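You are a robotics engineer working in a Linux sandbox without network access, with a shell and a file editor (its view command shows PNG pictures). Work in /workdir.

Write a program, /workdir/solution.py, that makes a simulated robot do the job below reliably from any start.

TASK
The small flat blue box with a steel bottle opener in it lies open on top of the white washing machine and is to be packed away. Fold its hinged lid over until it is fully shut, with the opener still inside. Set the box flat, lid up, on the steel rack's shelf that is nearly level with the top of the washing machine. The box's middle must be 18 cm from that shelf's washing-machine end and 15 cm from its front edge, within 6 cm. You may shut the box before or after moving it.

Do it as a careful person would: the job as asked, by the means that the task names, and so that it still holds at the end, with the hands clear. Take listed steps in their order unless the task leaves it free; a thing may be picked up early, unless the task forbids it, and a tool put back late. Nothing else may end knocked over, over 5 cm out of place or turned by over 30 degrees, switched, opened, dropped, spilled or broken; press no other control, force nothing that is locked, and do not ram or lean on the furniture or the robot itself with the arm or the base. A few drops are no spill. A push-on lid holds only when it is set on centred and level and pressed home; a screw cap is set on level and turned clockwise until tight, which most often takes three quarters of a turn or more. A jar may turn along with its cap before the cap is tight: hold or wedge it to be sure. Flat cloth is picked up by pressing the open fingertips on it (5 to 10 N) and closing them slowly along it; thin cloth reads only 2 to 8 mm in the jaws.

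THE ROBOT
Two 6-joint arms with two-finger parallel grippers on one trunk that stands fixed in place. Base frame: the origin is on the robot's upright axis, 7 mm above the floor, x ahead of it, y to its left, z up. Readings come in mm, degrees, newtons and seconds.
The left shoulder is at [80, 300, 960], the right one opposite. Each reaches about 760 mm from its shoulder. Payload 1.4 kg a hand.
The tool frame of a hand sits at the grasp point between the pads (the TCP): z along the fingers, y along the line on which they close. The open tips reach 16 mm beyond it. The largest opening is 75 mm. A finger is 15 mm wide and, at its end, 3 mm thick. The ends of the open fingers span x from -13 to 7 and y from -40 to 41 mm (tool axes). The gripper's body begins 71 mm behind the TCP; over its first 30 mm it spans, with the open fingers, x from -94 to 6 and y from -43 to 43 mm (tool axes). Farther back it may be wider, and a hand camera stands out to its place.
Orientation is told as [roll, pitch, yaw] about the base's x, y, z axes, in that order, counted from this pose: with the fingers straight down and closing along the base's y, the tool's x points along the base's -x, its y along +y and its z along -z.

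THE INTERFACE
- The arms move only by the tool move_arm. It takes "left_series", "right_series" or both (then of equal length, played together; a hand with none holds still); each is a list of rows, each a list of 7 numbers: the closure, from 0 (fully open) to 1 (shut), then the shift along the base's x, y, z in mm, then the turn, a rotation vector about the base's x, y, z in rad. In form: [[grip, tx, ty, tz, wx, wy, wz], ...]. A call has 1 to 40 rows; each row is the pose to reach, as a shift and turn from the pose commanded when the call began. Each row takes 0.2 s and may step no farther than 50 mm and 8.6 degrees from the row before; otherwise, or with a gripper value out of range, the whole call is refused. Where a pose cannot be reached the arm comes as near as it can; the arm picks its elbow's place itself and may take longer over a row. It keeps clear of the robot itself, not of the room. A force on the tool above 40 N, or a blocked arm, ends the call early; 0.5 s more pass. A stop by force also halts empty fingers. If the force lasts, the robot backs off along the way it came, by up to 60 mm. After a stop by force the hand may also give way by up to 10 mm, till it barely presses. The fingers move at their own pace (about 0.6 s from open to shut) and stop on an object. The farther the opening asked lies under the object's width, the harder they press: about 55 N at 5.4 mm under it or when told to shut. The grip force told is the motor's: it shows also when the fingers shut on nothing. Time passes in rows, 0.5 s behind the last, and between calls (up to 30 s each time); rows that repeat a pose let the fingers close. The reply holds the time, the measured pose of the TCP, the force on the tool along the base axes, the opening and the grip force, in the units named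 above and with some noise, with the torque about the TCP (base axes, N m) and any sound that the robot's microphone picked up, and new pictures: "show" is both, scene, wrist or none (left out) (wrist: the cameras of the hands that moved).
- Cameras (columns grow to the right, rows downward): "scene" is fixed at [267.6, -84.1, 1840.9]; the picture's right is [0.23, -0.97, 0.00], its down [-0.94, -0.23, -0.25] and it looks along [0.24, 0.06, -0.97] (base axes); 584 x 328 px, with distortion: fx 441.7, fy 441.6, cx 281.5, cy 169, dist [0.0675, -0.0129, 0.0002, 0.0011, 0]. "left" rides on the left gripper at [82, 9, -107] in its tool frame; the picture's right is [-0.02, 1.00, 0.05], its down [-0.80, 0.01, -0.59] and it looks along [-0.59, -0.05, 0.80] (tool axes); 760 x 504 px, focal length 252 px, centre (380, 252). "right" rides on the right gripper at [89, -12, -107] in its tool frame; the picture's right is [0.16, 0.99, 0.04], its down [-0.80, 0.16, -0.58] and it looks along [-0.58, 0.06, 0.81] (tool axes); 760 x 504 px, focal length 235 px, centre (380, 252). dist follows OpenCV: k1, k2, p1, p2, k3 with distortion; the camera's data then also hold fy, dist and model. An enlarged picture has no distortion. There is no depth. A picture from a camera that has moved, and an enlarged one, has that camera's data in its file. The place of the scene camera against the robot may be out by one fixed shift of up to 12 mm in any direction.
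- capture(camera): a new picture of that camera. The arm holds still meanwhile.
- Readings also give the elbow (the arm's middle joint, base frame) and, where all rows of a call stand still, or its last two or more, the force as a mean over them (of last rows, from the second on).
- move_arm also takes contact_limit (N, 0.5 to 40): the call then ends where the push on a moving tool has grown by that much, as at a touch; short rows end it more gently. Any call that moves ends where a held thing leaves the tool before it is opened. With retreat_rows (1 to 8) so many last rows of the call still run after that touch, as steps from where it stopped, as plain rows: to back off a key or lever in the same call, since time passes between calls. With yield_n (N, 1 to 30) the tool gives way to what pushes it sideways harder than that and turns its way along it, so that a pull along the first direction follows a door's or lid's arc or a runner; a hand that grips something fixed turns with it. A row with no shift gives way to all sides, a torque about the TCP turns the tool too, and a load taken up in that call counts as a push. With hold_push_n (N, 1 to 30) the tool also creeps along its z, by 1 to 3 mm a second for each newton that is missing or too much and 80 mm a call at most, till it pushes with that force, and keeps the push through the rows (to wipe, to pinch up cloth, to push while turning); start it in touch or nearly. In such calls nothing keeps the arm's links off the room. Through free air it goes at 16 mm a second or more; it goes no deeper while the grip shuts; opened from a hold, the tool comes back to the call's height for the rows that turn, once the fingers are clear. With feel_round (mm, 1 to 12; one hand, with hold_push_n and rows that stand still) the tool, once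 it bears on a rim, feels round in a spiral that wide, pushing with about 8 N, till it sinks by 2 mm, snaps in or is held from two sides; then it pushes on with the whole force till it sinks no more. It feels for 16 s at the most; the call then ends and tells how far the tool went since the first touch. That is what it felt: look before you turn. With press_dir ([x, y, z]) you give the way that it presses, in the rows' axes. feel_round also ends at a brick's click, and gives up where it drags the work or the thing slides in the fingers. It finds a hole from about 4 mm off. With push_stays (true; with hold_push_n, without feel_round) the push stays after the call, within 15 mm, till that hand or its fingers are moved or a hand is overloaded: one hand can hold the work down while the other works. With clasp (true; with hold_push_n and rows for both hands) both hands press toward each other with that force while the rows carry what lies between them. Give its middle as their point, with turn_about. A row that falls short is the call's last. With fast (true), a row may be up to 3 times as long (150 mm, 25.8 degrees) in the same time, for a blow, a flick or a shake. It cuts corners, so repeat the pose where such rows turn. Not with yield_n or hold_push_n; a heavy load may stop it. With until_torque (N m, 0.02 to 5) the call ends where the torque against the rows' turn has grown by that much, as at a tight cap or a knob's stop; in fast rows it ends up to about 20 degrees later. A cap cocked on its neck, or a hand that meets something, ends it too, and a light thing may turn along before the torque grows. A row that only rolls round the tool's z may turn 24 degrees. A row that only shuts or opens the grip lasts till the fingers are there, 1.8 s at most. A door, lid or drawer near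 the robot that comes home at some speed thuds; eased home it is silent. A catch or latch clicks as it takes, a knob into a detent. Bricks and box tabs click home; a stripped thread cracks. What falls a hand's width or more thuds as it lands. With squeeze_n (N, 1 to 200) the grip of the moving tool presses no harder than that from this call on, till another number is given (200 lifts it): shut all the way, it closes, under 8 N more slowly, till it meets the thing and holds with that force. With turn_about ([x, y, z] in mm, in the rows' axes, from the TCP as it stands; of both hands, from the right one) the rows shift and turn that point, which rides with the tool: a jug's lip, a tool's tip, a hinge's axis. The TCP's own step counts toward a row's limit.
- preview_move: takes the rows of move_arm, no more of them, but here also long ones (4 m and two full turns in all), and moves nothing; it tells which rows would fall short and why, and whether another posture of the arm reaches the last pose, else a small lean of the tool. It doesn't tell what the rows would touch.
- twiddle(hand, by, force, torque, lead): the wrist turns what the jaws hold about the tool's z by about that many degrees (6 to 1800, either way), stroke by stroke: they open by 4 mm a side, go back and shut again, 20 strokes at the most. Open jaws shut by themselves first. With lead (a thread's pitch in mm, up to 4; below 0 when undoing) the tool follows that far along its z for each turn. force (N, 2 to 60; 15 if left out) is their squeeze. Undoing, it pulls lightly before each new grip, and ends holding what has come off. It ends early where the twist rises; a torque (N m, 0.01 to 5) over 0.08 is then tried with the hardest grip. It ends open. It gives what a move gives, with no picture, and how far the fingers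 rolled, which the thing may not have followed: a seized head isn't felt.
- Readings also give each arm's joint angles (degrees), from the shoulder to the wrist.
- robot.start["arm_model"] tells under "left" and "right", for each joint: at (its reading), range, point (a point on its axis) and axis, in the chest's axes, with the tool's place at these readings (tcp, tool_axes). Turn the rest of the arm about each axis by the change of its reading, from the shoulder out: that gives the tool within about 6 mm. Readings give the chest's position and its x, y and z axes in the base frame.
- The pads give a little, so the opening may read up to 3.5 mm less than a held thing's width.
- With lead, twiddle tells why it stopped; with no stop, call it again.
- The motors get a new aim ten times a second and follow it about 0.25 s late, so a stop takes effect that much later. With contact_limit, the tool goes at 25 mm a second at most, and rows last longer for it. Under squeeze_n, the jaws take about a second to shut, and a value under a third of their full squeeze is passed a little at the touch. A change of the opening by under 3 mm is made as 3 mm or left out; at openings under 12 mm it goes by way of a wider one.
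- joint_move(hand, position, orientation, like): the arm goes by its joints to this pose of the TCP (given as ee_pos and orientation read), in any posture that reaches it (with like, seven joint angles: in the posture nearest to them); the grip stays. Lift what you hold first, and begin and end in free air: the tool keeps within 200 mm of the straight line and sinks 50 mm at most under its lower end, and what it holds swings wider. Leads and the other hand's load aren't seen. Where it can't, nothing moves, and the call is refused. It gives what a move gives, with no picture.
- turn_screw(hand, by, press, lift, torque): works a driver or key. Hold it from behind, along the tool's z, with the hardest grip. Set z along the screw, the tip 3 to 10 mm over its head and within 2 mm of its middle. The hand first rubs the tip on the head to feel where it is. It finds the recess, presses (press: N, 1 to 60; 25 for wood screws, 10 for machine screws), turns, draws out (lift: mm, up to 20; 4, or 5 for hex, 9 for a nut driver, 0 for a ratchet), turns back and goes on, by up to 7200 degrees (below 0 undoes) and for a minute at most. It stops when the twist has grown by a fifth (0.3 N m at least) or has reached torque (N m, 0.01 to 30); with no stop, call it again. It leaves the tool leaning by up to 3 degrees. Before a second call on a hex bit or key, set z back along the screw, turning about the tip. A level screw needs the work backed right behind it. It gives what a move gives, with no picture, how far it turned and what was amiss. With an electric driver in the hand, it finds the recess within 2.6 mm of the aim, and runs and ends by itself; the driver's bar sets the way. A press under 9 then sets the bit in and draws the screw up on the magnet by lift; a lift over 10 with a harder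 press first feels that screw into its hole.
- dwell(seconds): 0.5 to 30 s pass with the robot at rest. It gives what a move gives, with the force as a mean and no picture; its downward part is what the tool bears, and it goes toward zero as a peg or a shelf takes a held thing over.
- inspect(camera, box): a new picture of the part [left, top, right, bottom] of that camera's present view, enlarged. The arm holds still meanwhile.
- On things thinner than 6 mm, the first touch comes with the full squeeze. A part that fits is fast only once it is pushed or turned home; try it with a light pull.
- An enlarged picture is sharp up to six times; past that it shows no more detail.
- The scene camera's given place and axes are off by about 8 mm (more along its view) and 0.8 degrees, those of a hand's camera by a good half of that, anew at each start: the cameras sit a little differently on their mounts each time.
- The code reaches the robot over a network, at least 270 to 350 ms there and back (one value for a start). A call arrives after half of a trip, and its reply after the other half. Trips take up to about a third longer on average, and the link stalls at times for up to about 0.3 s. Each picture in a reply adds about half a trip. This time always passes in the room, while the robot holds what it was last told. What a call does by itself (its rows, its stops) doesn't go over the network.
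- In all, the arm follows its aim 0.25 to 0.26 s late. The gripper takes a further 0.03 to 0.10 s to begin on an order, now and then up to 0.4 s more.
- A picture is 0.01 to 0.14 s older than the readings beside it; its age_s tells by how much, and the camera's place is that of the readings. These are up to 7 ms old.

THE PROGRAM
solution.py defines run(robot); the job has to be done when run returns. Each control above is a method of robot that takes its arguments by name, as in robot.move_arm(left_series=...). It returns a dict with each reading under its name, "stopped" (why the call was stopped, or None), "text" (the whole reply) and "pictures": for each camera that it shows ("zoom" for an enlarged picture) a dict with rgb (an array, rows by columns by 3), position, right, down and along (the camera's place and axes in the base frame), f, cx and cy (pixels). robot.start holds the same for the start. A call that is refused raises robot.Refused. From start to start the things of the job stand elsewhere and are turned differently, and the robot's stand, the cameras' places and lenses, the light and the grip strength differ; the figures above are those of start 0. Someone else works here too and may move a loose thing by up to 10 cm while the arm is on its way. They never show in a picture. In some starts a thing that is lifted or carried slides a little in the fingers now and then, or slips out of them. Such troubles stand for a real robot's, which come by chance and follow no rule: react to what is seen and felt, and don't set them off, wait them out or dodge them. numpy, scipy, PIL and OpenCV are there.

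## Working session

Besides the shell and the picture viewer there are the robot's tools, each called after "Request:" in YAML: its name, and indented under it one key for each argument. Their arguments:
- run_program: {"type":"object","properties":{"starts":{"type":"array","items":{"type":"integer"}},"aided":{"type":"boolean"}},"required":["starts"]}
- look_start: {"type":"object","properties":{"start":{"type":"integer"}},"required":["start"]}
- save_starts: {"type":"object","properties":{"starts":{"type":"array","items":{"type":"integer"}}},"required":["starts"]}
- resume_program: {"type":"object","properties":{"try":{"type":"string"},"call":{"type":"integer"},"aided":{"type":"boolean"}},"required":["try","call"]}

Start 0 reads:
time: 0.0
left_ee_pos: [397.0, 300.8, 885.3]
left_orientation: [0.4, 0.0, -0.4]
left_wrist_force: [-0.7, -0.5, -0.1]
left_ft_torque: [0.01, 0.01, 0.01]
left_gripper_width: 74.9
left_grasp_force: 0.0
left_joint angles: [0.1, 26.7, 0.0, 93.2, 60.1, 90.4, -0.3]
left_elbow: [198.8, 299.9, 1196.0]
right_ee_pos: [397.0, -300.0, 884.3]
right_orientation: [-0.4, 0.0, 0.6]
right_wrist_force: [0.6, 0.4, -0.7]
right_ft_torque: [-0.02, 0.03, 0.02]
right_gripper_width: 74.9
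right_grasp_force: 0.0
right_joint angles: [0.2, 26.8, 0.0, 93.3, 59.8, 90.4, -0.4]
right_elbow: [199.0, -299.0, 1196.1]
chest position: [0.1, 0.1, 960.0]
chest axes: [[1.0, 0.0, 0.0], [0.0, 1.0, 0.0], [0.0, 0.0, 1.0]]
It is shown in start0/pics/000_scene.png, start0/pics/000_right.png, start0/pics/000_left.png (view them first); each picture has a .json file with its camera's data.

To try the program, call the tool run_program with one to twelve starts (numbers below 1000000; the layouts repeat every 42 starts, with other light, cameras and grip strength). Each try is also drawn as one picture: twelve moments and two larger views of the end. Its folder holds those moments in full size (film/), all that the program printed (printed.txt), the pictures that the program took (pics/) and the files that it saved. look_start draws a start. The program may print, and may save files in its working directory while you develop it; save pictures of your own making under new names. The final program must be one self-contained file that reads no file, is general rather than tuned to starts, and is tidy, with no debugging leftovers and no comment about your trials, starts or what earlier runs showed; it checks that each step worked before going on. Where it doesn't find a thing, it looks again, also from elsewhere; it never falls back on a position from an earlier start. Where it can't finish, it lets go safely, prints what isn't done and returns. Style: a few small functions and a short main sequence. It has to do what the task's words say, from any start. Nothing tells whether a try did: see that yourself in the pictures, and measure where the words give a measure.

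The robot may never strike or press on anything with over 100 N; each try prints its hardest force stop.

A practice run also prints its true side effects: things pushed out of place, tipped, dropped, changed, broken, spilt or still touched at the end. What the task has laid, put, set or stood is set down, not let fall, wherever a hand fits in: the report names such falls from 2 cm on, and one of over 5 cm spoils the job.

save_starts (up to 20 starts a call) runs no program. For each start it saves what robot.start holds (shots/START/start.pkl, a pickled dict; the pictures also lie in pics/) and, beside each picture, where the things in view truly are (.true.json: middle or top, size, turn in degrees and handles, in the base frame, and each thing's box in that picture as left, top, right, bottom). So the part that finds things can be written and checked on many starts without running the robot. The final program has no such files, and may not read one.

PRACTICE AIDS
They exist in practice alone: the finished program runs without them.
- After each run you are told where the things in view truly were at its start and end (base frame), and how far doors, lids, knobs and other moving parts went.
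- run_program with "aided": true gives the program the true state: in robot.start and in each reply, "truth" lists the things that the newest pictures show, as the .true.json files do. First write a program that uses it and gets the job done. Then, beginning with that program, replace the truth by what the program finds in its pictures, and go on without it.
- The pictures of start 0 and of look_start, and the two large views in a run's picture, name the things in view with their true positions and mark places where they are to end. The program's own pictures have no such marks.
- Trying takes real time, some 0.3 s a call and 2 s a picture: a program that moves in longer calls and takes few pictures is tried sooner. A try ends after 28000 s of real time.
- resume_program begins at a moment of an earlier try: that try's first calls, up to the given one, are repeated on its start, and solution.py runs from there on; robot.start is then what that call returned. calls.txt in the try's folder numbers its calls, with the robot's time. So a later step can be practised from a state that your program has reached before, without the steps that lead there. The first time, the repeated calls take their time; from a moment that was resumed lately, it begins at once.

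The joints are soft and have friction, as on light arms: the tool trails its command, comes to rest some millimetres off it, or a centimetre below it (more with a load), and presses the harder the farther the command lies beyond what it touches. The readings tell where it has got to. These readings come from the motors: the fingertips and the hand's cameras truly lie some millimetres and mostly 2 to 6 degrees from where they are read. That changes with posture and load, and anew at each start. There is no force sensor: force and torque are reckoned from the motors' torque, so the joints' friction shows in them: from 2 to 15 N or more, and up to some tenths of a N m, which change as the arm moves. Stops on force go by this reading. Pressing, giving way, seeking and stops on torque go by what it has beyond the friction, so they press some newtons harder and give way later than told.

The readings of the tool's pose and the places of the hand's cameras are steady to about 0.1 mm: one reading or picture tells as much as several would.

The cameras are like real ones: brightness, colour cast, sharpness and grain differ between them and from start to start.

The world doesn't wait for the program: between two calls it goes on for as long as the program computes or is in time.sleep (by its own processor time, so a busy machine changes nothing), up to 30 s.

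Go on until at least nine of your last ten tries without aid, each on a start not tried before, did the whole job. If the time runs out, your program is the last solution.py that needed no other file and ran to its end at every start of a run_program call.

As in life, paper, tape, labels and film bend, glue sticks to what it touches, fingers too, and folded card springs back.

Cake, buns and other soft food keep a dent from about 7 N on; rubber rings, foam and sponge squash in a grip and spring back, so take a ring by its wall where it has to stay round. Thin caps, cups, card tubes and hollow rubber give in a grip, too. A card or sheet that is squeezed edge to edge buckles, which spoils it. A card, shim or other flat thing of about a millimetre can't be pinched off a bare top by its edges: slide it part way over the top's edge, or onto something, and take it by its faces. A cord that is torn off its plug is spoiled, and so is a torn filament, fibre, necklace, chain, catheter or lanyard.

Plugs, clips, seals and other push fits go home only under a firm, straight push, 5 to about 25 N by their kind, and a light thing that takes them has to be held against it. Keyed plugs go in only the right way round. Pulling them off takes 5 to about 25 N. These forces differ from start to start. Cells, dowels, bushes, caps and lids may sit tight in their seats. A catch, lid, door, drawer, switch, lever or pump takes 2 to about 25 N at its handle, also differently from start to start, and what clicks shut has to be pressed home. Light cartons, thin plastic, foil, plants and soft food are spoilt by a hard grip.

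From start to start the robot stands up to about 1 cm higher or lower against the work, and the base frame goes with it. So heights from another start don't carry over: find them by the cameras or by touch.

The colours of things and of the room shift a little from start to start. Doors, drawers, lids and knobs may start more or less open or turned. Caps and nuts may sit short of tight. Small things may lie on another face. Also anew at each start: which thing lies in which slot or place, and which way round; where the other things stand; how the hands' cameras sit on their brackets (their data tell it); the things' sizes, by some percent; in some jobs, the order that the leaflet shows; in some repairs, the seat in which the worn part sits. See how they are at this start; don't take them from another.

```bash
cd /workdir; ls -laR . | head -50; cat start0/pics/*.json
```

```text
.:
total 16
drwxr-xr-x  4 agent agent 4096 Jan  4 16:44 .
drwxr-xr-x 22 root  root  4096 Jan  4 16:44 ..
drwxr-xr-x  2 agent agent 4096 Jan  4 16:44 pics
drwxr-xr-x  3 agent agent 4096 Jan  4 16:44 start0

./pics:
total 8
drwxr-xr-x 2 agent agent 4096 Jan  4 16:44 .
drwxr-xr-x 4 agent agent 4096 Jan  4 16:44 ..

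./start0:
total 12
drwxr-xr-x 3 agent agent 4096 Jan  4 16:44 .
drwxr-xr-x 4 agent agent 4096 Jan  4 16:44 ..
drwxr-xr-x 2 agent agent 4096 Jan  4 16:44 pics

./start0/pics:
total 1232
drwxr-xr-x 2 agent agent   4096 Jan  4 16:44 .
drwxr-xr-x 3 agent agent   4096 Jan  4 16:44 ..
-rw-r--r-- 1 agent agent    194 Jan  1  1970 000_left.json
-rw-r--r-- 1 agent agent 514005 Jan  1  1970 000_left.png
-rw-r--r-- 1 agent agent    194 Jan  1  1970 000_right.json
-rw-r--r-- 1 agent agent 435742 Jan  1  1970 000_right.png
-rw-r--r-- 1 agent agent    274 Jan  1  1970 000_scene.json
-rw-r--r-- 1 agent agent 286211 Jan  1  1970 000_scene.png
{"position": [314.8, 310.8, 992.6], "right": [0.0252, 0.9988, -0.0404], "down": [0.805, 0.0037, 0.5933], "along": [0.5928, -0.0475, -0.804], "f": 252.2, "cx": 380.0, "cy": 252.0, "age_s": 0.038}{"position": [308.4, -312.6, 992.3], "right": [-0.1711, 0.984, -0.05], "down": [0.7961, 0.1679, 0.5814], "along": [0.5806, 0.0596, -0.8121], "f": 235.0, "cx": 380.0, "cy": 252.0, "age_s": 0.035}{"position": [267.6, -84.1, 1840.9], "right": [0.2334, -0.9724, 0.0], "down": [-0.9426, -0.2263, -0.2457], "along": [0.2389, 0.0573, -0.9694], "f": 441.7, "cx": 281.5, "cy": 169.0, "fy": 441.6, "dist": [0.0675, -0.0129, 0.0002, 0.0011, 0], "model": "radial", "age_s": 0.085}
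```

View /workdir/start0/pics/000_scene.png

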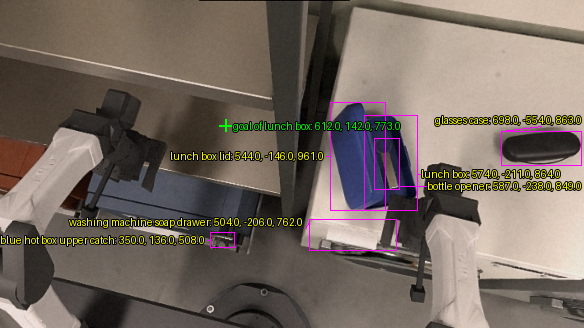

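View /workdir/start0/pics/000_right.png

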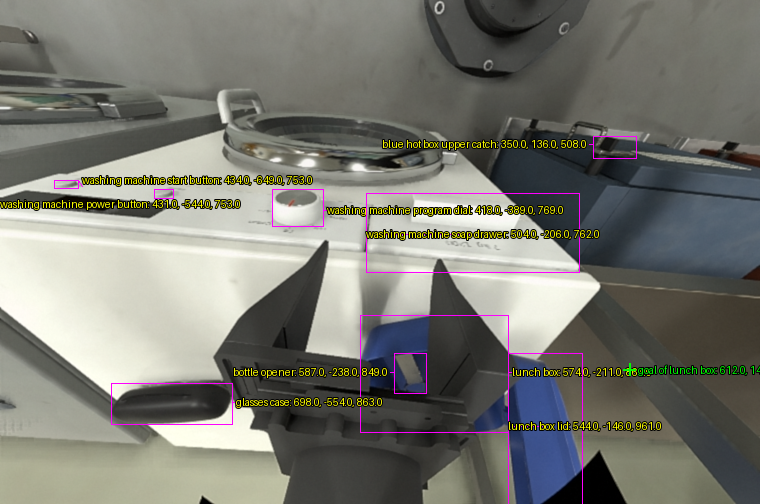

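View /workdir/start0/pics/000_left.png

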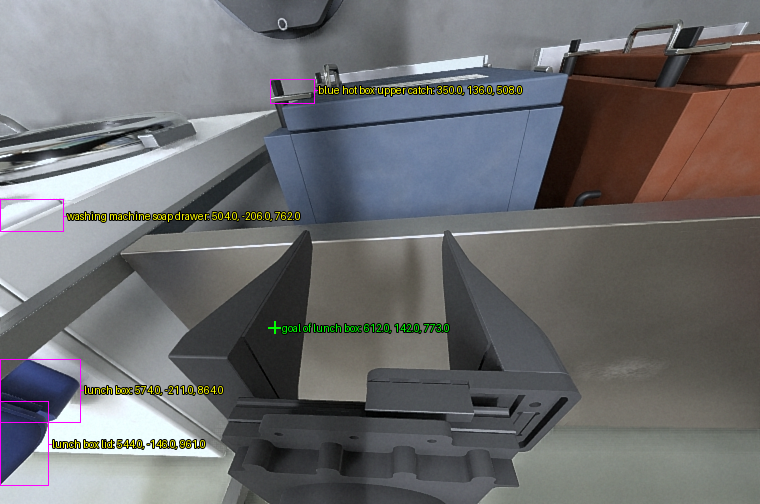

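Request:
save_starts:
  starts: [0,1,2,3,4,5,6,7,8,9,10,11,12,13,14,15,16,17,18,19]

```text
shots/0: start.pkl, pics/000_scene.true.json, pics/000_right.true.json, pics/000_left.true.json
shots/1: start.pkl, pics/000_scene.true.json, pics/000_right.true.json, pics/000_left.true.json
shots/2: start.pkl, pics/000_scene.true.json, pics/000_right.true.json, pics/000_left.true.json
shots/3: start.pkl, pics/000_scene.true.json, pics/000_right.true.json, pics/000_left.true.json
shots/4: start.pkl, pics/000_scene.true.json, pics/000_right.true.json, pics/000_left.true.json
shots/5: start.pkl, pics/000_scene.true.json, pics/000_right.true.json, pics/000_left.true.json
shots/6: start.pkl, pics/000_scene.true.json, pics/000_right.true.json, pics/000_left.true.json
shots/7: start.pkl, pics/000_scene.true.json, pics/000_right.true.json, pics/000_left.true.json
shots/8: start.pkl, pics/000_scene.true.json, pics/000_right.true.json, pics/000_left.true.json
shots/9: start.pkl, pics/000_scene.true.json, pics/000_right.true.json, pics/000_left.true.json
shots/10: start.pkl, pics/000_scene.true.json, pics/000_right.true.json, pics/000_left.true.json
shots/11: start.pkl, pics/000_scene.true.json, pics/000_right.true.json, pics/000_left.true.json
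shots/12: start.pkl, pics/000_scene.true.json, pics/000_right.true.json, pics/000_left.true.json
shots/13: start.pkl, pics/000_scene.true.json, pics/000_right.true.json, pics/000_left.true.json
shots/14: start.pkl, pics/000_scene.true.json, pics/000_right.true.json, pics/000_left.true.json
shots/15: start.pkl, pics/000_scene.true.json, pics/000_right.true.json, pics/000_left.true.json
shots/16: start.pkl, pics/000_scene.true.json, pics/000_right.true.json, pics/000_left.true.json
shots/17: start.pkl, pics/000_scene.true.json, pics/000_right.true.json, pics/000_left.true.json
shots/18: start.pkl, pics/000_scene.true.json, pics/000_right.true.json, pics/000_left.true.json
shots/19: start.pkl, pics/000_scene.true.json, pics/000_right.true.json, pics/000_left.true.json
```

```bash
cd /workdir; ls shots/0 shots/0/pics; cat shots/0/pics/000_scene.true.json; echo; cat shots/0/pics/000_right.true.json; echo; python3 -c "
import pickle
d=pickle.load(open('shots/0/start.pkl','rb'))
for k,v in d.items():
    if k=='pictures':
        for c,p in v.items(): print(c,{a:(b if a!='rgb' else b.shape) for a,b in p.items()})
    else: print(k,repr(v))
"; nproc; free -g; python3 -V; pip list 2>/dev/null
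```

```text
shots/0:
pics
start.pkl

shots/0/pics:
000_left.json
000_left.png
000_left.true.json
000_right.json
000_right.png
000_right.true.json
000_scene.json
000_scene.png
000_scene.true.json
{"time_s": 0.0, "things": [{"name": "lunch box", "centre": [574.0, -211.0, 864.0], "size": [204.0, 134.0, 42.0], "yaw": 25.0, "tilt": 0, "foot_top_z": [843.0, 885.0], "box": [364, 115, 417, 210]}, {"name": "lunch box lid", "centre": [544.0, -146.0, 961.0], "handles": [[558.0, -175.0, 1022.0]], "moves": "turns", "axis": [-0.91, -0.42, 0.0], "pivot": [546.0, -148.0, 886.0], "now": 75.0, "shut_open": [0.0, 105.0], "box": [330, 102, 385, 210]}, {"name": "washing machine program dial", "centre": [418.0, -389.0, 769.0], "handles": [[416.0, -389.0, 769.0]], "moves": "turns", "axis": [1.0, 0.03, 0.0], "pivot": [428.0, -389.0, 769.0], "now": 0.0, "shut_open": [0.0, 315.0]}, {"name": "washing machine soap drawer", "centre": [504.0, -206.0, 762.0], "handles": [[399.0, -205.0, 744.0]], "moves": "slides", "axis": [-1.0, -0.03, 0.0], "now": 0.0, "shut_open": [0.0, 200.0], "box": [309, 219, 396, 250]}, {"name": "bottle opener", "centre": [587.0, -238.0, 849.0], "size": [121.0, 38.0, 4.0], "yaw": 25.0, "tilt": 0, "foot_top_z": [847.0, 851.0], "box": [374, 138, 399, 189]}, {"name": "washing machine power button", "centre": [431.0, -544.0, 753.0], "handles": [[429.0, -544.0, 753.0]], "moves": "slides", "axis": [1.0, 0.03, 0.0], "now": -0.0, "shut_open": [0.0, 2.0]}, {"name": "washing machine start button", "centre": [434.0, -649.0, 753.0], "handles": [[432.0, -649.0, 753.0]], "moves": "slides", "axis": [1.0, 0.03, 0.0], "now": -0.0, "shut_open": [0.0, 2.0]}, {"name": "glasses case", "centre": [698.0, -554.0, 863.0], "size": [162.0, 65.0, 41.0], "yaw": -71.0, "tilt": 1, "foot_top_z": [841.0, 885.0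], "box": [501, 131, 581, 165]}, {"name": "blue hot box upper catch", "centre": [350.0, 136.0, 508.0], "handles": [[337.0, 122.0, 508.0]], "moves": "turns", "axis": [1.0, 0.03, 0.0], "pivot": [359.0, 122.0, 508.0], "now": -0.0, "shut_open": [0.0, 90.0], "box": [210, 232, 234, 247]}]}
{"time_s": 0.0, "things": [{"name": "lunch box", "centre": [574.0, -211.0, 864.0], "size": [204.0, 134.0, 42.0], "yaw": 25.0, "tilt": 0, "foot_top_z": [843.0, 885.0], "box": [360, 315, 508, 432]}, {"name": "lunch box lid", "centre": [544.0, -146.0, 961.0], "handles": [[558.0, -175.0, 1022.0]], "moves": "turns", "axis": [-0.91, -0.42, 0.0], "pivot": [546.0, -148.0, 886.0], "now": 75.0, "shut_open": [0.0, 105.0], "box": [508, 353, 582, 504]}, {"name": "washing machine program dial", "centre": [418.0, -389.0, 769.0], "handles": [[416.0, -389.0, 769.0]], "moves": "turns", "axis": [1.0, 0.03, 0.0], "pivot": [428.0, -389.0, 769.0], "now": 0.0, "shut_open": [0.0, 315.0], "box": [272, 189, 323, 226]}, {"name": "washing machine soap drawer", "centre": [504.0, -206.0, 762.0], "handles": [[399.0, -205.0, 744.0]], "moves": "slides", "axis": [-1.0, -0.03, 0.0], "now": 0.0, "shut_open": [0.0, 200.0], "box": [366, 193, 579, 272]}, {"name": "bottle opener", "centre": [587.0, -238.0, 849.0], "size": [121.0, 38.0, 4.0], "yaw": 25.0, "tilt": 0, "foot_top_z": [847.0, 851.0], "box": [394, 353, 426, 393]}, {"name": "washing machine power button", "centre": [431.0, -544.0, 753.0], "handles": [[429.0, -544.0, 753.0]], "moves": "slides", "axis": [1.0, 0.03, 0.0], "now": -0.0, "shut_open": [0.0, 2.0], "box": [154, 189, 173, 198]}, {"name": "washing machine start button", "centre": [434.0, -649.0, 753.0], "handles": [[432.0, -649.0, 753.0]], "moves": "slides", "axis": [1.0, 0.03, 0.0], "now": -0.0, "shut_open": [0.0,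 2.0], "box": [54, 180, 78, 188]}, {"name": "glasses case", "centre": [698.0, -554.0, 863.0], "size": [162.0, 65.0, 41.0], "yaw": -71.0, "tilt": 1, "foot_top_z": [841.0, 885.0], "box": [111, 383, 232, 424]}, {"name": "blue hot box upper catch", "centre": [350.0, 136.0, 508.0], "handles": [[337.0, 122.0, 508.0]], "moves": "turns", "axis": [1.0, 0.03, 0.0], "pivot": [359.0, 122.0, 508.0], "now": -0.0, "shut_open": [0.0, 90.0], "box": [593, 136, 636, 158]}]}
stopped None
text 'time: 0.0\nleft_ee_pos: [397.0, 300.8, 885.3]\nleft_orientation: [0.4, 0.0, -0.4]\nleft_wrist_force: [-0.7, -0.5, -0.1]\nleft_ft_torque: [0.01, 0.01, 0.01]\nleft_gripper_width: 74.9\nleft_grasp_force: 0.0\nleft_joint angles: [0.1, 26.7, 0.0, 93.2, 60.1, 90.4, -0.3]\nleft_elbow: [198.8, 299.9, 1196.0]\nright_ee_pos: [397.0, -300.0, 884.3]\nright_orientation: [-0.4, 0.0, 0.6]\nright_wrist_force: [0.6, 0.4, -0.7]\nright_ft_torque: [-0.02, 0.03, 0.02]\nright_gripper_width: 74.9\nright_grasp_force: 0.0\nright_joint angles: [0.2, 26.8, 0.0, 93.3, 59.8, 90.4, -0.4]\nright_elbow: [199.0, -299.0, 1196.1]\nchest position: [0.1, 0.1, 960.0]\nchest axes: [[1.0, 0.0, 0.0], [0.0, 1.0, 0.0], [0.0, 0.0, 1.0]]'
time 0.0
left_ee_pos [397.0, 300.8, 885.3]
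left_orientation [0.4, 0.0, -0.4]
left_wrist_force [-0.7, -0.5, -0.1]
left_ft_torque [0.01, 0.01, 0.01]
left_gripper_width 74.9
left_grasp_force 0.0
left_joint angles [0.1, 26.7, 0.0, 93.2, 60.1, 90.4, -0.3]
left_elbow [198.8, 299.9, 1196.0]
right_ee_pos [397.0, -300.0, 884.3]
right_orientation [-0.4, 0.0, 0.6]
right_wrist_force [0.6, 0.4, -0.7]
right_ft_torque [-0.02, 0.03, 0.02]
right_gripper_width 74.9
right_grasp_force 0.0
right_joint angles [0.2, 26.8, 0.0, 93.3, 59.8, 90.4, -0.4]
right_elbow [199.0, -299.0, 1196.1]
chest position [0.1, 0.1, 960.0]
chest axes [[1.0, 0.0, 0.0], [0.0, 1.0, 0.0], [0.0, 0.0, 1.0]]
scene {'position': array([ 267.6,  -84.1, 1840.9]), 'right': array([ 0.2334, -0.9724,  0.    ]), 'down': array([-0.9426, -0.2263, -0.2457]), 'along': array([ 0.2389,  0.0573, -0.9694]), 'f': 441.7, 'cx': 281.5, 'cy': 169.0, 'fy': 441.6, 'dist': array([ 0.0675, -0.0129,  0.0002,  0.0011,  0.    ]), 'model': 'radial', 'age_s': 0.085, 'rgb': (328, 584, 3)}
right {'position': array([ 308.4, -312.6,  992.3]), 'right': array([-0.1711,  0.984 , -0.05  ]), 'down': array([0.7961, 0.1679, 0.5814]), 'along': array([ 0.5806,  0.0596, -0.8121]), 'f': 235.0, 'cx': 380.0, 'cy': 252.0, 'age_s': 0.035, 'rgb': (504, 760, 3)}
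left {'position': array([314.8, 310.8, 992.6]), 'right': array([ 0.0252,  0.9988, -0.0404]), 'down': array([0.805 , 0.0037, 0.5933]), 'along': array([ 0.5928, -0.0475, -0.804 ]), 'f': 252.2, 'cx': 380.0, 'cy': 252.0, 'age_s': 0.038, 'rgb': (504, 760, 3)}
arm_model {'left': {'at': [0.1, 26.69, 0.0, 93.18, 60.12, 90.39, -0.3], 'range': [[-148.0, 173.0], [-88.0, 118.0], [0.0, 0.0], [2.0, 175.0], [-88.0, 88.0], [2.0, 178.0], [-118.0, 118.0]], 'point': [[60.0, 300.0, -40.9], [80.0, 299.9, 0.0], [80.0, 299.9, 0.0], [198.6, 299.7, 235.9], [440.9, 299.3, 165.9], [480.4, 299.3, 91.9], [440.9, 299.6, 56.6]], 'axis': [[0.0, 0.0, -1.0], [0.0017, 1.0, 0.0], [0.0, 0.0, 0.0], [0.0017, 1.0, 0.0], [0.0017, 1.0, 0.0], [1.0, -0.0017, 0.0001], [-0.0001, -0.0067, 1.0]], 'slides': [False, False, False, False, False, False, False], 'tcp': [397.0, 300.8, -74.4], 'tool_axes': [[-1.0, 0.007, -0.0001], [0.007, 1.0, 0.0067], [0.0001, 0.0067, -1.0]]}, 'right': {'at': [0.22, 26.8, 0.0, 93.33, 59.83, 90.41, -0.35], 'range': [[-148.0, 173.0], [-88.0, 118.0], [0.0, 0.0], [2.0, 175.0], [-88.0, 88.0], [2.0, 178.0], [-118.0, 118.0]], 'point': [[60.0, -300.0, -40.9], [80.0, -299.9, 0.0], [80.0, -299.9, 0.0], [199.0, -299.4, 235.6], [441.0, -298.5, 164.6], [480.6, -298.4, 90.6], [441.1, -298.8, 55.3]], 'axis': [[0.0, 0.0, 1.0], [-0.0039, 1.0, 0.0], [0.0, 0.0, 0.0], [-0.0039, 1.0, 0.0], [-0.0039, 1.0, 0.0], [-1.0, -0.0039, -0.0008], [0.0008, -0.0071, -1.0]], 'slides': [False, False, False, False, False, False, False], 'tcp': [397.2, -300.2, -75.7], 'tool_axes': [[-1.0, -0.01, -0.0007], [-0.01, 0.9999, -0.0071], [0.0008, -0.0071, -1.0]]}}
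2
               total        used        free      shared  buff/cache   available
Mem:               3           0           3           0           0           3
Swap:              0           0           0
Python 3.13.15
```

```bash
cd /workdir; mkdir -p dev; cat > dev/mont.py <<'E'
import sys,pickle,numpy as np,cv2
def mont(ims,cols):
    h=max(i.shape[0] for i in ims);w=max(i.shape[1] for i in ims)
    rows=(len(ims)+cols-1)//cols
    o=np.zeros((rows*h,cols*w,3),np.uint8)
    for k,i in enumerate(ims):
        o[k//cols*h:k//cols*h+i.shape[0],k%cols*w:k%cols*w+i.shape[1]]=i
    return o
if __name__=='__main__':
    cam=sys.argv[1];a,b=int(sys.argv[2]),int(sys.argv[3])
    ims=[]
    for s in range(a,b):
        d=pickle.load(open(f'shots/{s}/start.pkl','rb'))
        im=np.ascontiguousarray(np.array(d['pictures'][cam]['rgb'])[:,:,::-1])
        cv2.putText(im,str(s),(5,20),0,0.7,(0,255,255),2)
        ims.append(im)
    cv2.imwrite(sys.argv[4],mont(ims,3))
E
python3 dev/mont.py scene 0 12 dev/m1.png; python3 dev/mont.py scene 12 20 dev/m2.png
```

```text
(no output)
```

View /workdir/dev/m1.png

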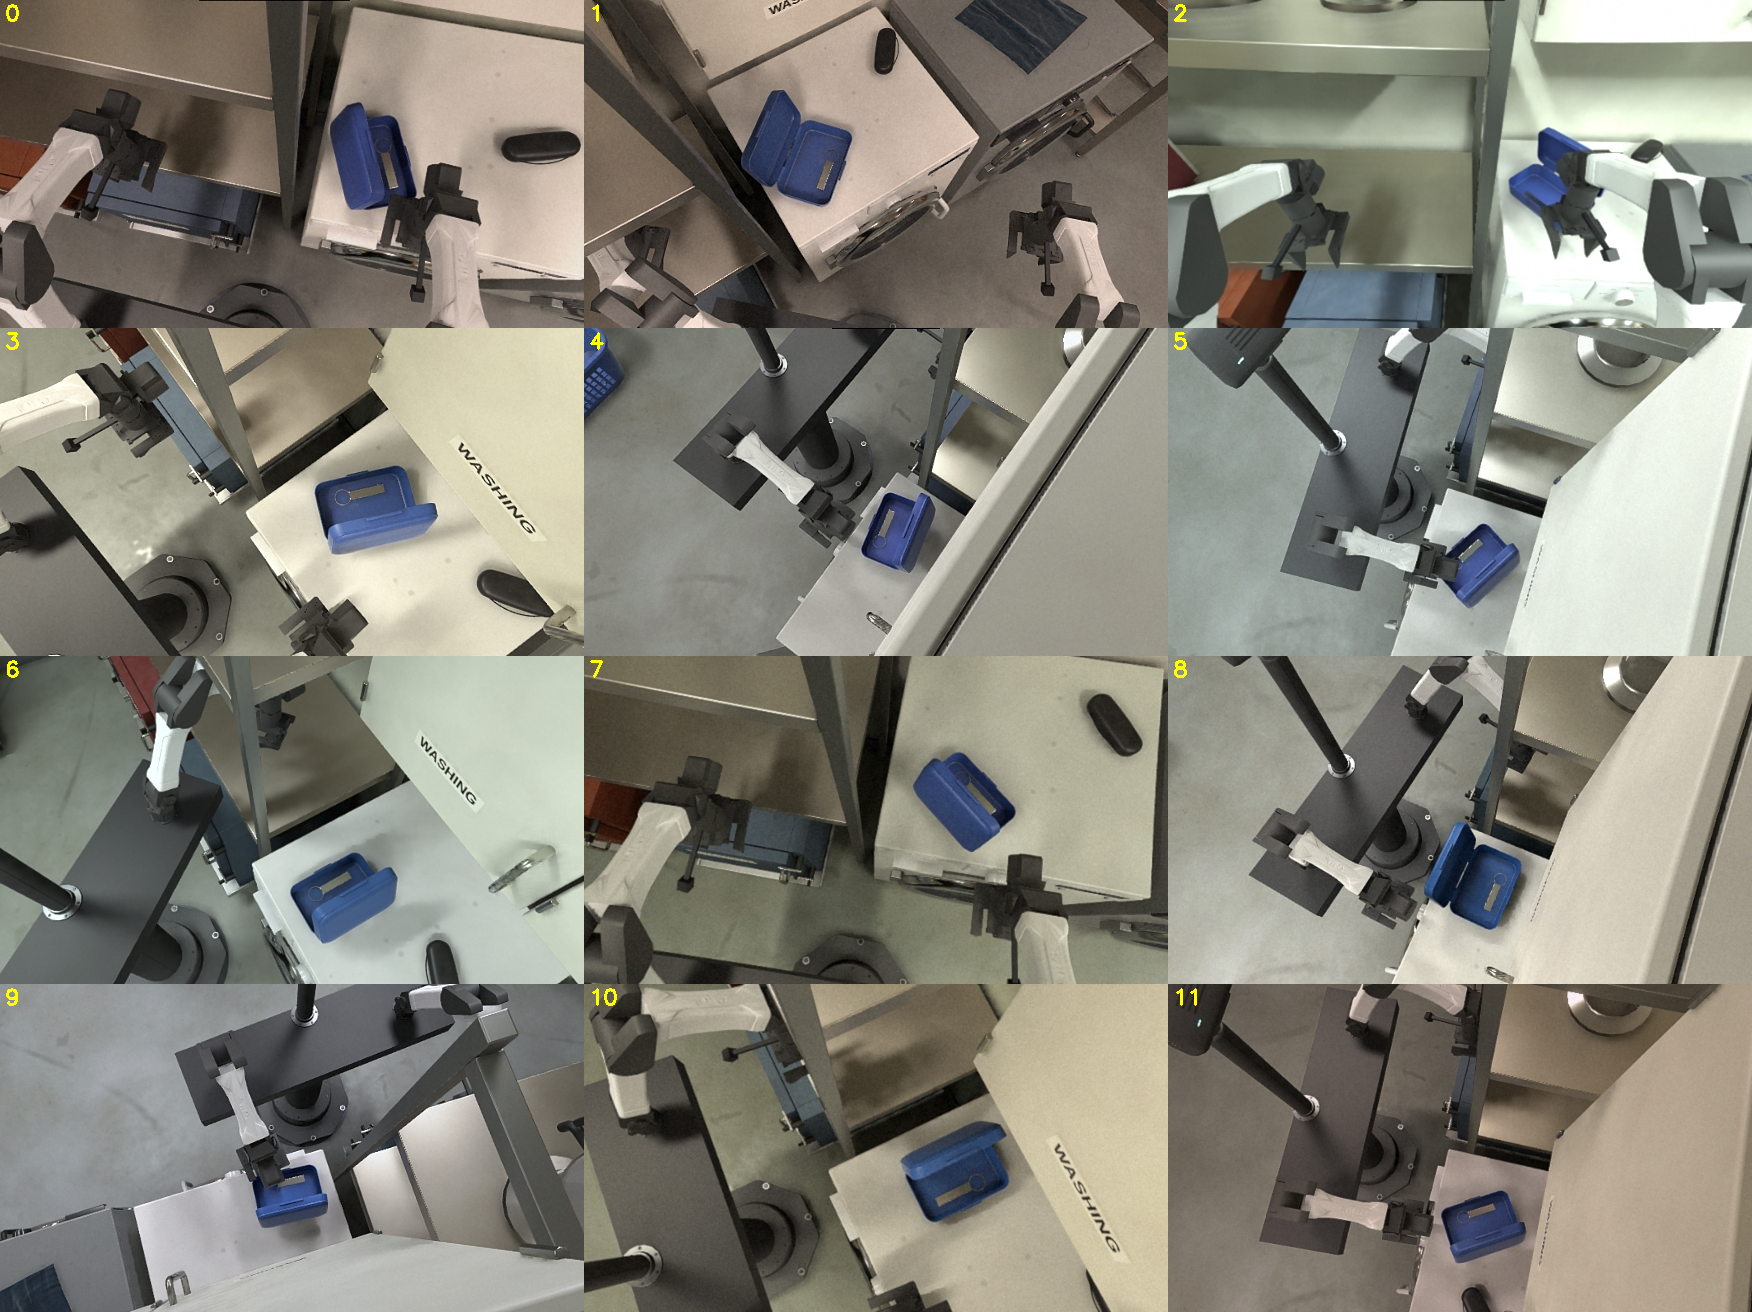

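View /workdir/dev/m2.png

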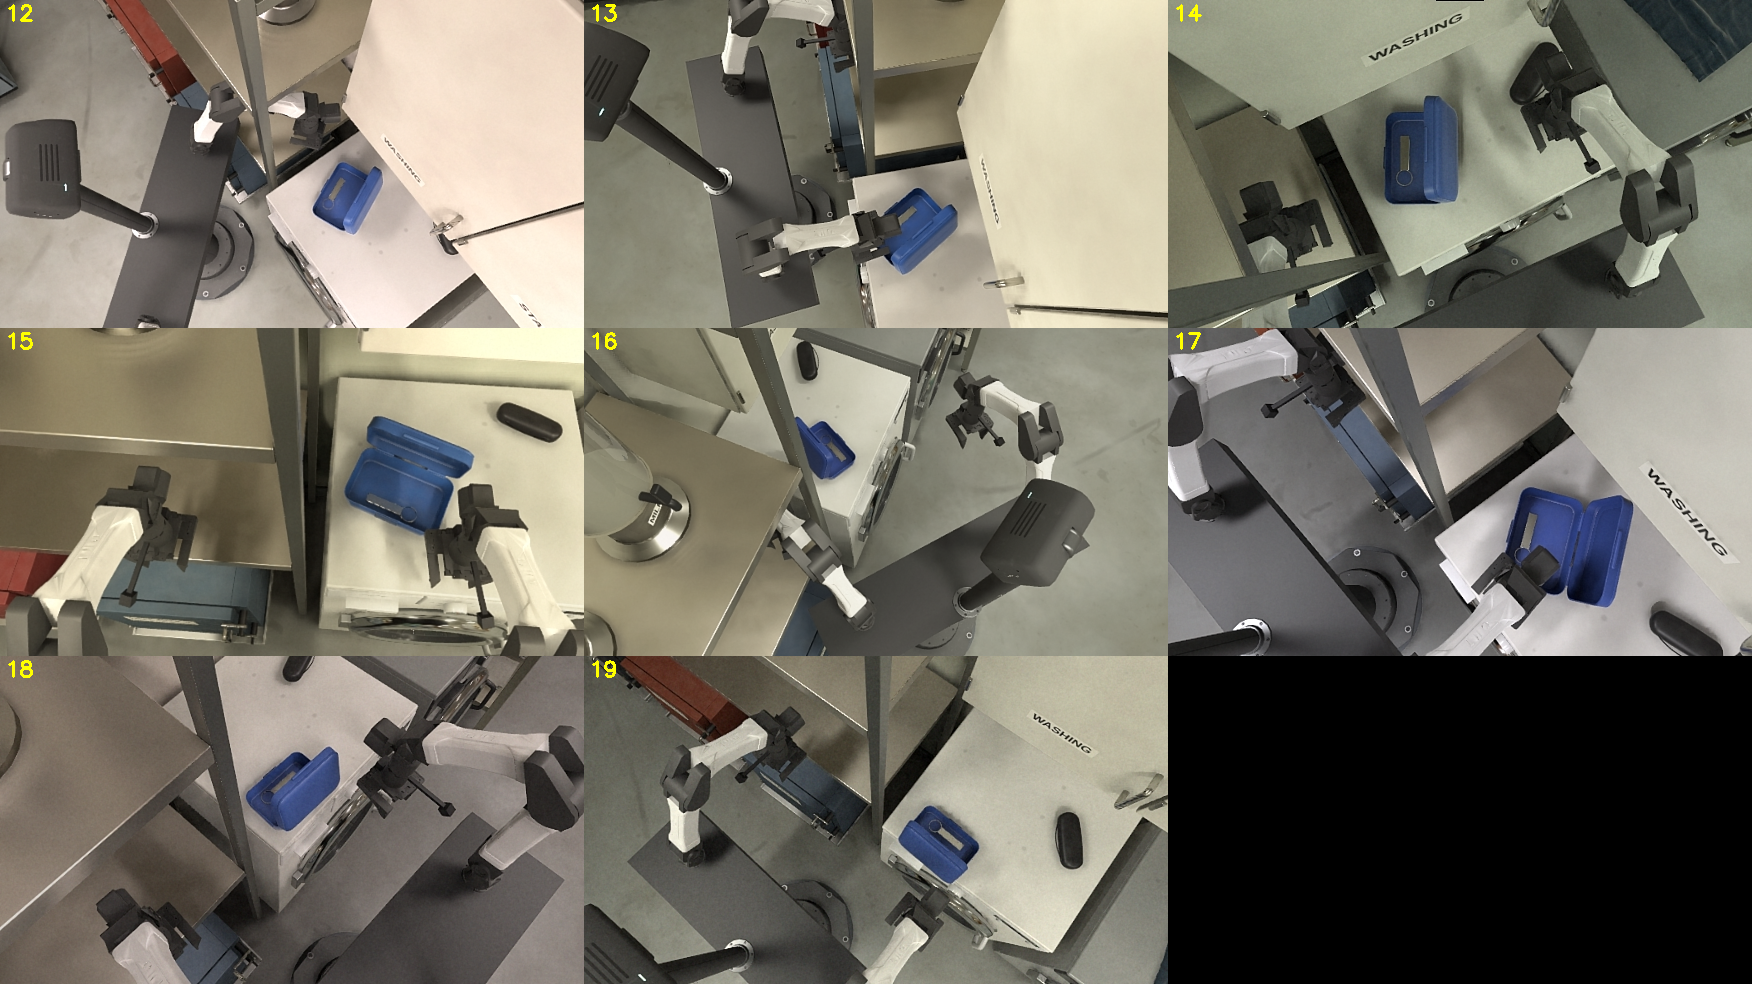

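```bash
cd /workdir; cat > dev/tr.py <<'E'
import json,sys,pickle,glob,numpy as np
for s in sorted(int(p.split('/')[1]) for p in glob.glob('shots/*')):
    T={}
    for c in ['scene','left','right']:
        for t in json.load(open(f'shots/{s}/pics/000_{c}.true.json'))['things']: T[t['name']]=t
    b=T['lunch box'];l=T['lunch box lid']
    d=pickle.load(open(f'shots/{s}/start.pkl','rb'))
    dl=T.get('washing machine program dial',{})
    print(s,b['centre'],b['size'],b['yaw'],b['foot_top_z'],'| lid',l['pivot'],l['axis'],l['now'],l['shut_open'],l['handles'],'| dial',dl.get('pivot'),dl.get('axis'))
    print('     ',[(n,t['centre']) for n,t in T.items() if 'washing' not in n and 'lunch' not in n and 'hot' not in n], d['pictures']['scene']['position'], d['right_ee_pos'])
E
python3 dev/tr.py; python3 -c "
import cv2,scipy,numpy;print(cv2.__version__,scipy.__version__,numpy.__version__)
import matplotlib"
```

```text
0 [574.0, -211.0, 864.0] [204.0, 134.0, 42.0] 25.0 [843.0, 885.0] | lid [546.0, -148.0, 886.0] [-0.91, -0.42, 0.0] 75.0 [0.0, 105.0] [[558.0, -175.0, 1022.0]] | dial [428.0, -389.0, 769.0] [1.0, 0.03, 0.0]
      [('bottle opener', [587.0, -238.0, 849.0]), ('glasses case', [698.0, -554.0, 863.0])] [ 267.6  -84.1 1840.9] [397.0, -300.0, 884.3]
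1 [544.0, 274.0, 873.0] [227.0, 149.0, 46.0] -6.0 [850.0, 896.0] | lid [553.0, 350.0, 898.0] [-0.99, 0.11, 0.0] 105.0 [0.0, 105.0] [[558.0, 396.0, 1045.0]] | dial [517.0, 54.0, 776.0] [0.73, 0.69, 0.0]
      [] [ 136.3   83.  2008.5] [397.8, -297.9, 884.4]
2 [595.0, -302.0, 871.0] [223.0, 146.0, 46.0] -144.0 [849.0, 894.0] | lid [640.0, -362.0, 896.0] [0.81, 0.59, 0.0] 75.1 [0.0, 105.0] [[621.0, -336.0, 1044.0]] | dial [344.0, -435.0, 775.0] [1.0, -0.08, 0.0]
      [('bottle opener', [577.0, -278.0, 855.0])] [  53.3   -5.9 1496.9] [399.6, -299.6, 884.3]
3 [714.0, -164.0, 875.0] [217.0, 143.0, 44.0] 152.0 [853.0, 897.0] | lid [680.0, -230.0, 899.0] [0.89, -0.46, 0.0] 75.1 [0.0, 105.0] [[695.0, -201.0, 1043.0]] | dial [467.0, -287.0, 779.0] [1.0, -0.08, 0.0]
      [('bottle opener', [727.0, -138.0, 859.0])] [ 505.9 -153.6 1902.4] [398.3, -300.2, 885.4]
4 [597.0, -207.0, 862.0] [207.0, 136.0, 42.0] -76.0 [841.0, 883.0] | lid [664.0, -190.0, 885.0] [-0.25, 0.97, 0.0] 75.0 [0.0, 105.0] [[635.0, -198.0, 1022.0]] | dial [496.0, -340.0, 768.0] [1.0, 0.03, 0.0]
      [('bottle opener', [568.0, -215.0, 847.0])] [ 754.4 -394.6 2141.2] [396.8, -303.0, 883.9]
5 [489.0, -258.0, 876.0] [215.0, 141.0, 44.0] -124.0 [854.0, 898.0] | lid [549.0, -299.0, 899.0] [0.56, 0.83, 0.0] 72.7 [0.0, 105.0] [[518.0, -278.0, 1041.0]] | dial [331.0, -343.0, 780.0] [1.0, -0.07, 0.0]
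      [('bottle opener', [464.0, -242.0, 860.0])] [ 442.9 -330.6 2244. ] [307.2, -302.2, 884.8]
6 [566.0, 249.0, 870.0] [208.0, 136.0, 43.0] -129.0 [849.0, 891.0] | lid [621.0, 205.0, 893.0] [0.63, 0.78, 0.0] 75.0 [0.0, 105.0] [[597.0, 224.0, 1031.0]] | dial [559.0, 67.0, 775.0] [0.63, 0.78, 0.0]
      [] [ 567.4  -76.6 1931.4] [394.3, -301.0, 884.6]
7 [589.0, -210.0, 880.0] [195.0, 128.0, 40.0] 49.0 [860.0, 900.0] | lid [540.0, -167.0, 901.0] [-0.65, -0.76, 0.0] 75.0 [0.0, 105.0] [[561.0, -186.0, 1031.0]] | dial [447.0, -317.0, 786.0] [1.0, -0.03, 0.0]
      [('bottle opener', [612.0, -229.0, 866.0])] [ 287.3  -47.9 1864. ] [307.1, -300.5, 884.3]
8 [558.0, -117.0, 879.0] [227.0, 149.0, 47.0] 95.0 [856.0, 903.0] | lid [481.0, -124.0, 904.0] [0.09, -1.0, 0.0] 105.0 [0.0, 105.0] [[435.0, -129.0, 1052.0]] | dial [431.0, -267.0, 783.0] [0.99, 0.11, 0.0]
      [('bottle opener', [588.0, -114.0, 862.0])] [ 615.4 -344.8 2176.6] [304.4, -300.6, 884.0]
9 [466.0, -265.0, 870.0] [198.0, 130.0, 40.0] -99.0 [850.0, 890.0] | lid [532.0, -276.0, 892.0] [0.16, 0.99, 0.0] 75.0 [0.0, 105.0] [[503.0, -271.0, 1023.0]] | dial [353.0, -408.0, 776.0] [1.0, -0.08, 0.0]
4.12.0 1.16.1 2.3.5Traceback (most recent call last):
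  File "/workdir/dev/tr.py", line 10, in <module>
    print('     ',[(n,t['centre']) for n,t in T.items() if 'washing' not in n and 'lunch' not in n and 'hot' not in n], d['pictures']['scene']['position'], d['right_ee_pos'])
                      ~^^^^^^^^^^
KeyError: 'centre'
Traceback (most recent call last):
  File "<string>", line 3, in <module>
    import matplotlib
ModuleNotFoundError: No module named 'matplotlib'
```

Request:
save_starts:
  starts: [20,21,22,23,24,25,26,27,28,29,30,31,32,33,34,35,36,37,38,39]

```text
shots/20: start.pkl, pics/000_scene.true.json, pics/000_right.true.json, pics/000_left.true.json
shots/21: start.pkl, pics/000_scene.true.json, pics/000_right.true.json, pics/000_left.true.json
shots/22: start.pkl, pics/000_scene.true.json, pics/000_right.true.json, pics/000_left.true.json
shots/23: start.pkl, pics/000_scene.true.json, pics/000_right.true.json, pics/000_left.true.json
shots/24: start.pkl, pics/000_scene.true.json, pics/000_right.true.json, pics/000_left.true.json
shots/25: start.pkl, pics/000_scene.true.json, pics/000_right.true.json, pics/000_left.true.json
shots/26: start.pkl, pics/000_scene.true.json, pics/000_right.true.json, pics/000_left.true.json
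shots/27: start.pkl, pics/000_scene.true.json, pics/000_right.true.json, pics/000_left.true.json
shots/28: start.pkl, pics/000_scene.true.json, pics/000_right.true.json, pics/000_left.true.json
shots/29: start.pkl, pics/000_scene.true.json, pics/000_right.true.json, pics/000_left.true.json
shots/30: start.pkl, pics/000_scene.true.json, pics/000_right.true.json, pics/000_left.true.json
shots/31: start.pkl, pics/000_scene.true.json, pics/000_right.true.json, pics/000_left.true.json
shots/32: start.pkl, pics/000_scene.true.json, pics/000_right.true.json, pics/000_left.true.json
shots/33: start.pkl, pics/000_scene.true.json, pics/000_right.true.json, pics/000_left.true.json
shots/34: start.pkl, pics/000_scene.true.json, pics/000_right.true.json, pics/000_left.true.json
shots/35: start.pkl, pics/000_scene.true.json, pics/000_right.true.json, pics/000_left.true.json
shots/36: start.pkl, pics/000_scene.true.json, pics/000_right.true.json, pics/000_left.true.json
shots/37: start.pkl, pics/000_scene.true.json, pics/000_right.true.json, pics/000_left.true.json
shots/38: start.pkl, pics/000_scene.true.json, pics/000_right.true.json, pics/000_left.true.json
shots/39: start.pkl, pics/000_scene.true.json, pics/000_right.true.json, pics/000_left.true.json
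```

Request:
save_starts:
  starts: [40,41,42,43,44,45,46,47,48,49,50,51,52,53,54,55,56,57,58,59]

```text
shots/40: start.pkl, pics/000_scene.true.json, pics/000_right.true.json, pics/000_left.true.json
shots/41: start.pkl, pics/000_scene.true.json, pics/000_right.true.json, pics/000_left.true.json
shots/42: start.pkl, pics/000_scene.true.json, pics/000_right.true.json, pics/000_left.true.json
shots/43: start.pkl, pics/000_scene.true.json, pics/000_right.true.json, pics/000_left.true.json
shots/44: start.pkl, pics/000_scene.true.json, pics/000_right.true.json, pics/000_left.true.json
shots/45: start.pkl, pics/000_scene.true.json, pics/000_right.true.json, pics/000_left.true.json
shots/46: start.pkl, pics/000_scene.true.json, pics/000_right.true.json, pics/000_left.true.json
shots/47: start.pkl, pics/000_scene.true.json, pics/000_right.true.json, pics/000_left.true.json
shots/48: start.pkl, pics/000_scene.true.json, pics/000_right.true.json, pics/000_left.true.json
shots/49: start.pkl, pics/000_scene.true.json, pics/000_right.true.json, pics/000_left.true.json
shots/50: start.pkl, pics/000_scene.true.json, pics/000_right.true.json, pics/000_left.true.json
shots/51: start.pkl, pics/000_scene.true.json, pics/000_right.true.json, pics/000_left.true.json
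shots/52: start.pkl, pics/000_scene.true.json, pics/000_right.true.json, pics/000_left.true.json
shots/53: start.pkl, pics/000_scene.true.json, pics/000_right.true.json, pics/000_left.true.json
shots/54: start.pkl, pics/000_scene.true.json, pics/000_right.true.json, pics/000_left.true.json
shots/55: start.pkl, pics/000_scene.true.json, pics/000_right.true.json, pics/000_left.true.json
shots/56: start.pkl, pics/000_scene.true.json, pics/000_right.true.json, pics/000_left.true.json
shots/57: start.pkl, pics/000_scene.true.json, pics/000_right.true.json, pics/000_left.true.json
shots/58: start.pkl, pics/000_scene.true.json, pics/000_right.true.json, pics/000_left.true.json
shots/59: start.pkl, pics/000_scene.true.json, pics/000_right.true.json, pics/000_left.true.json
```

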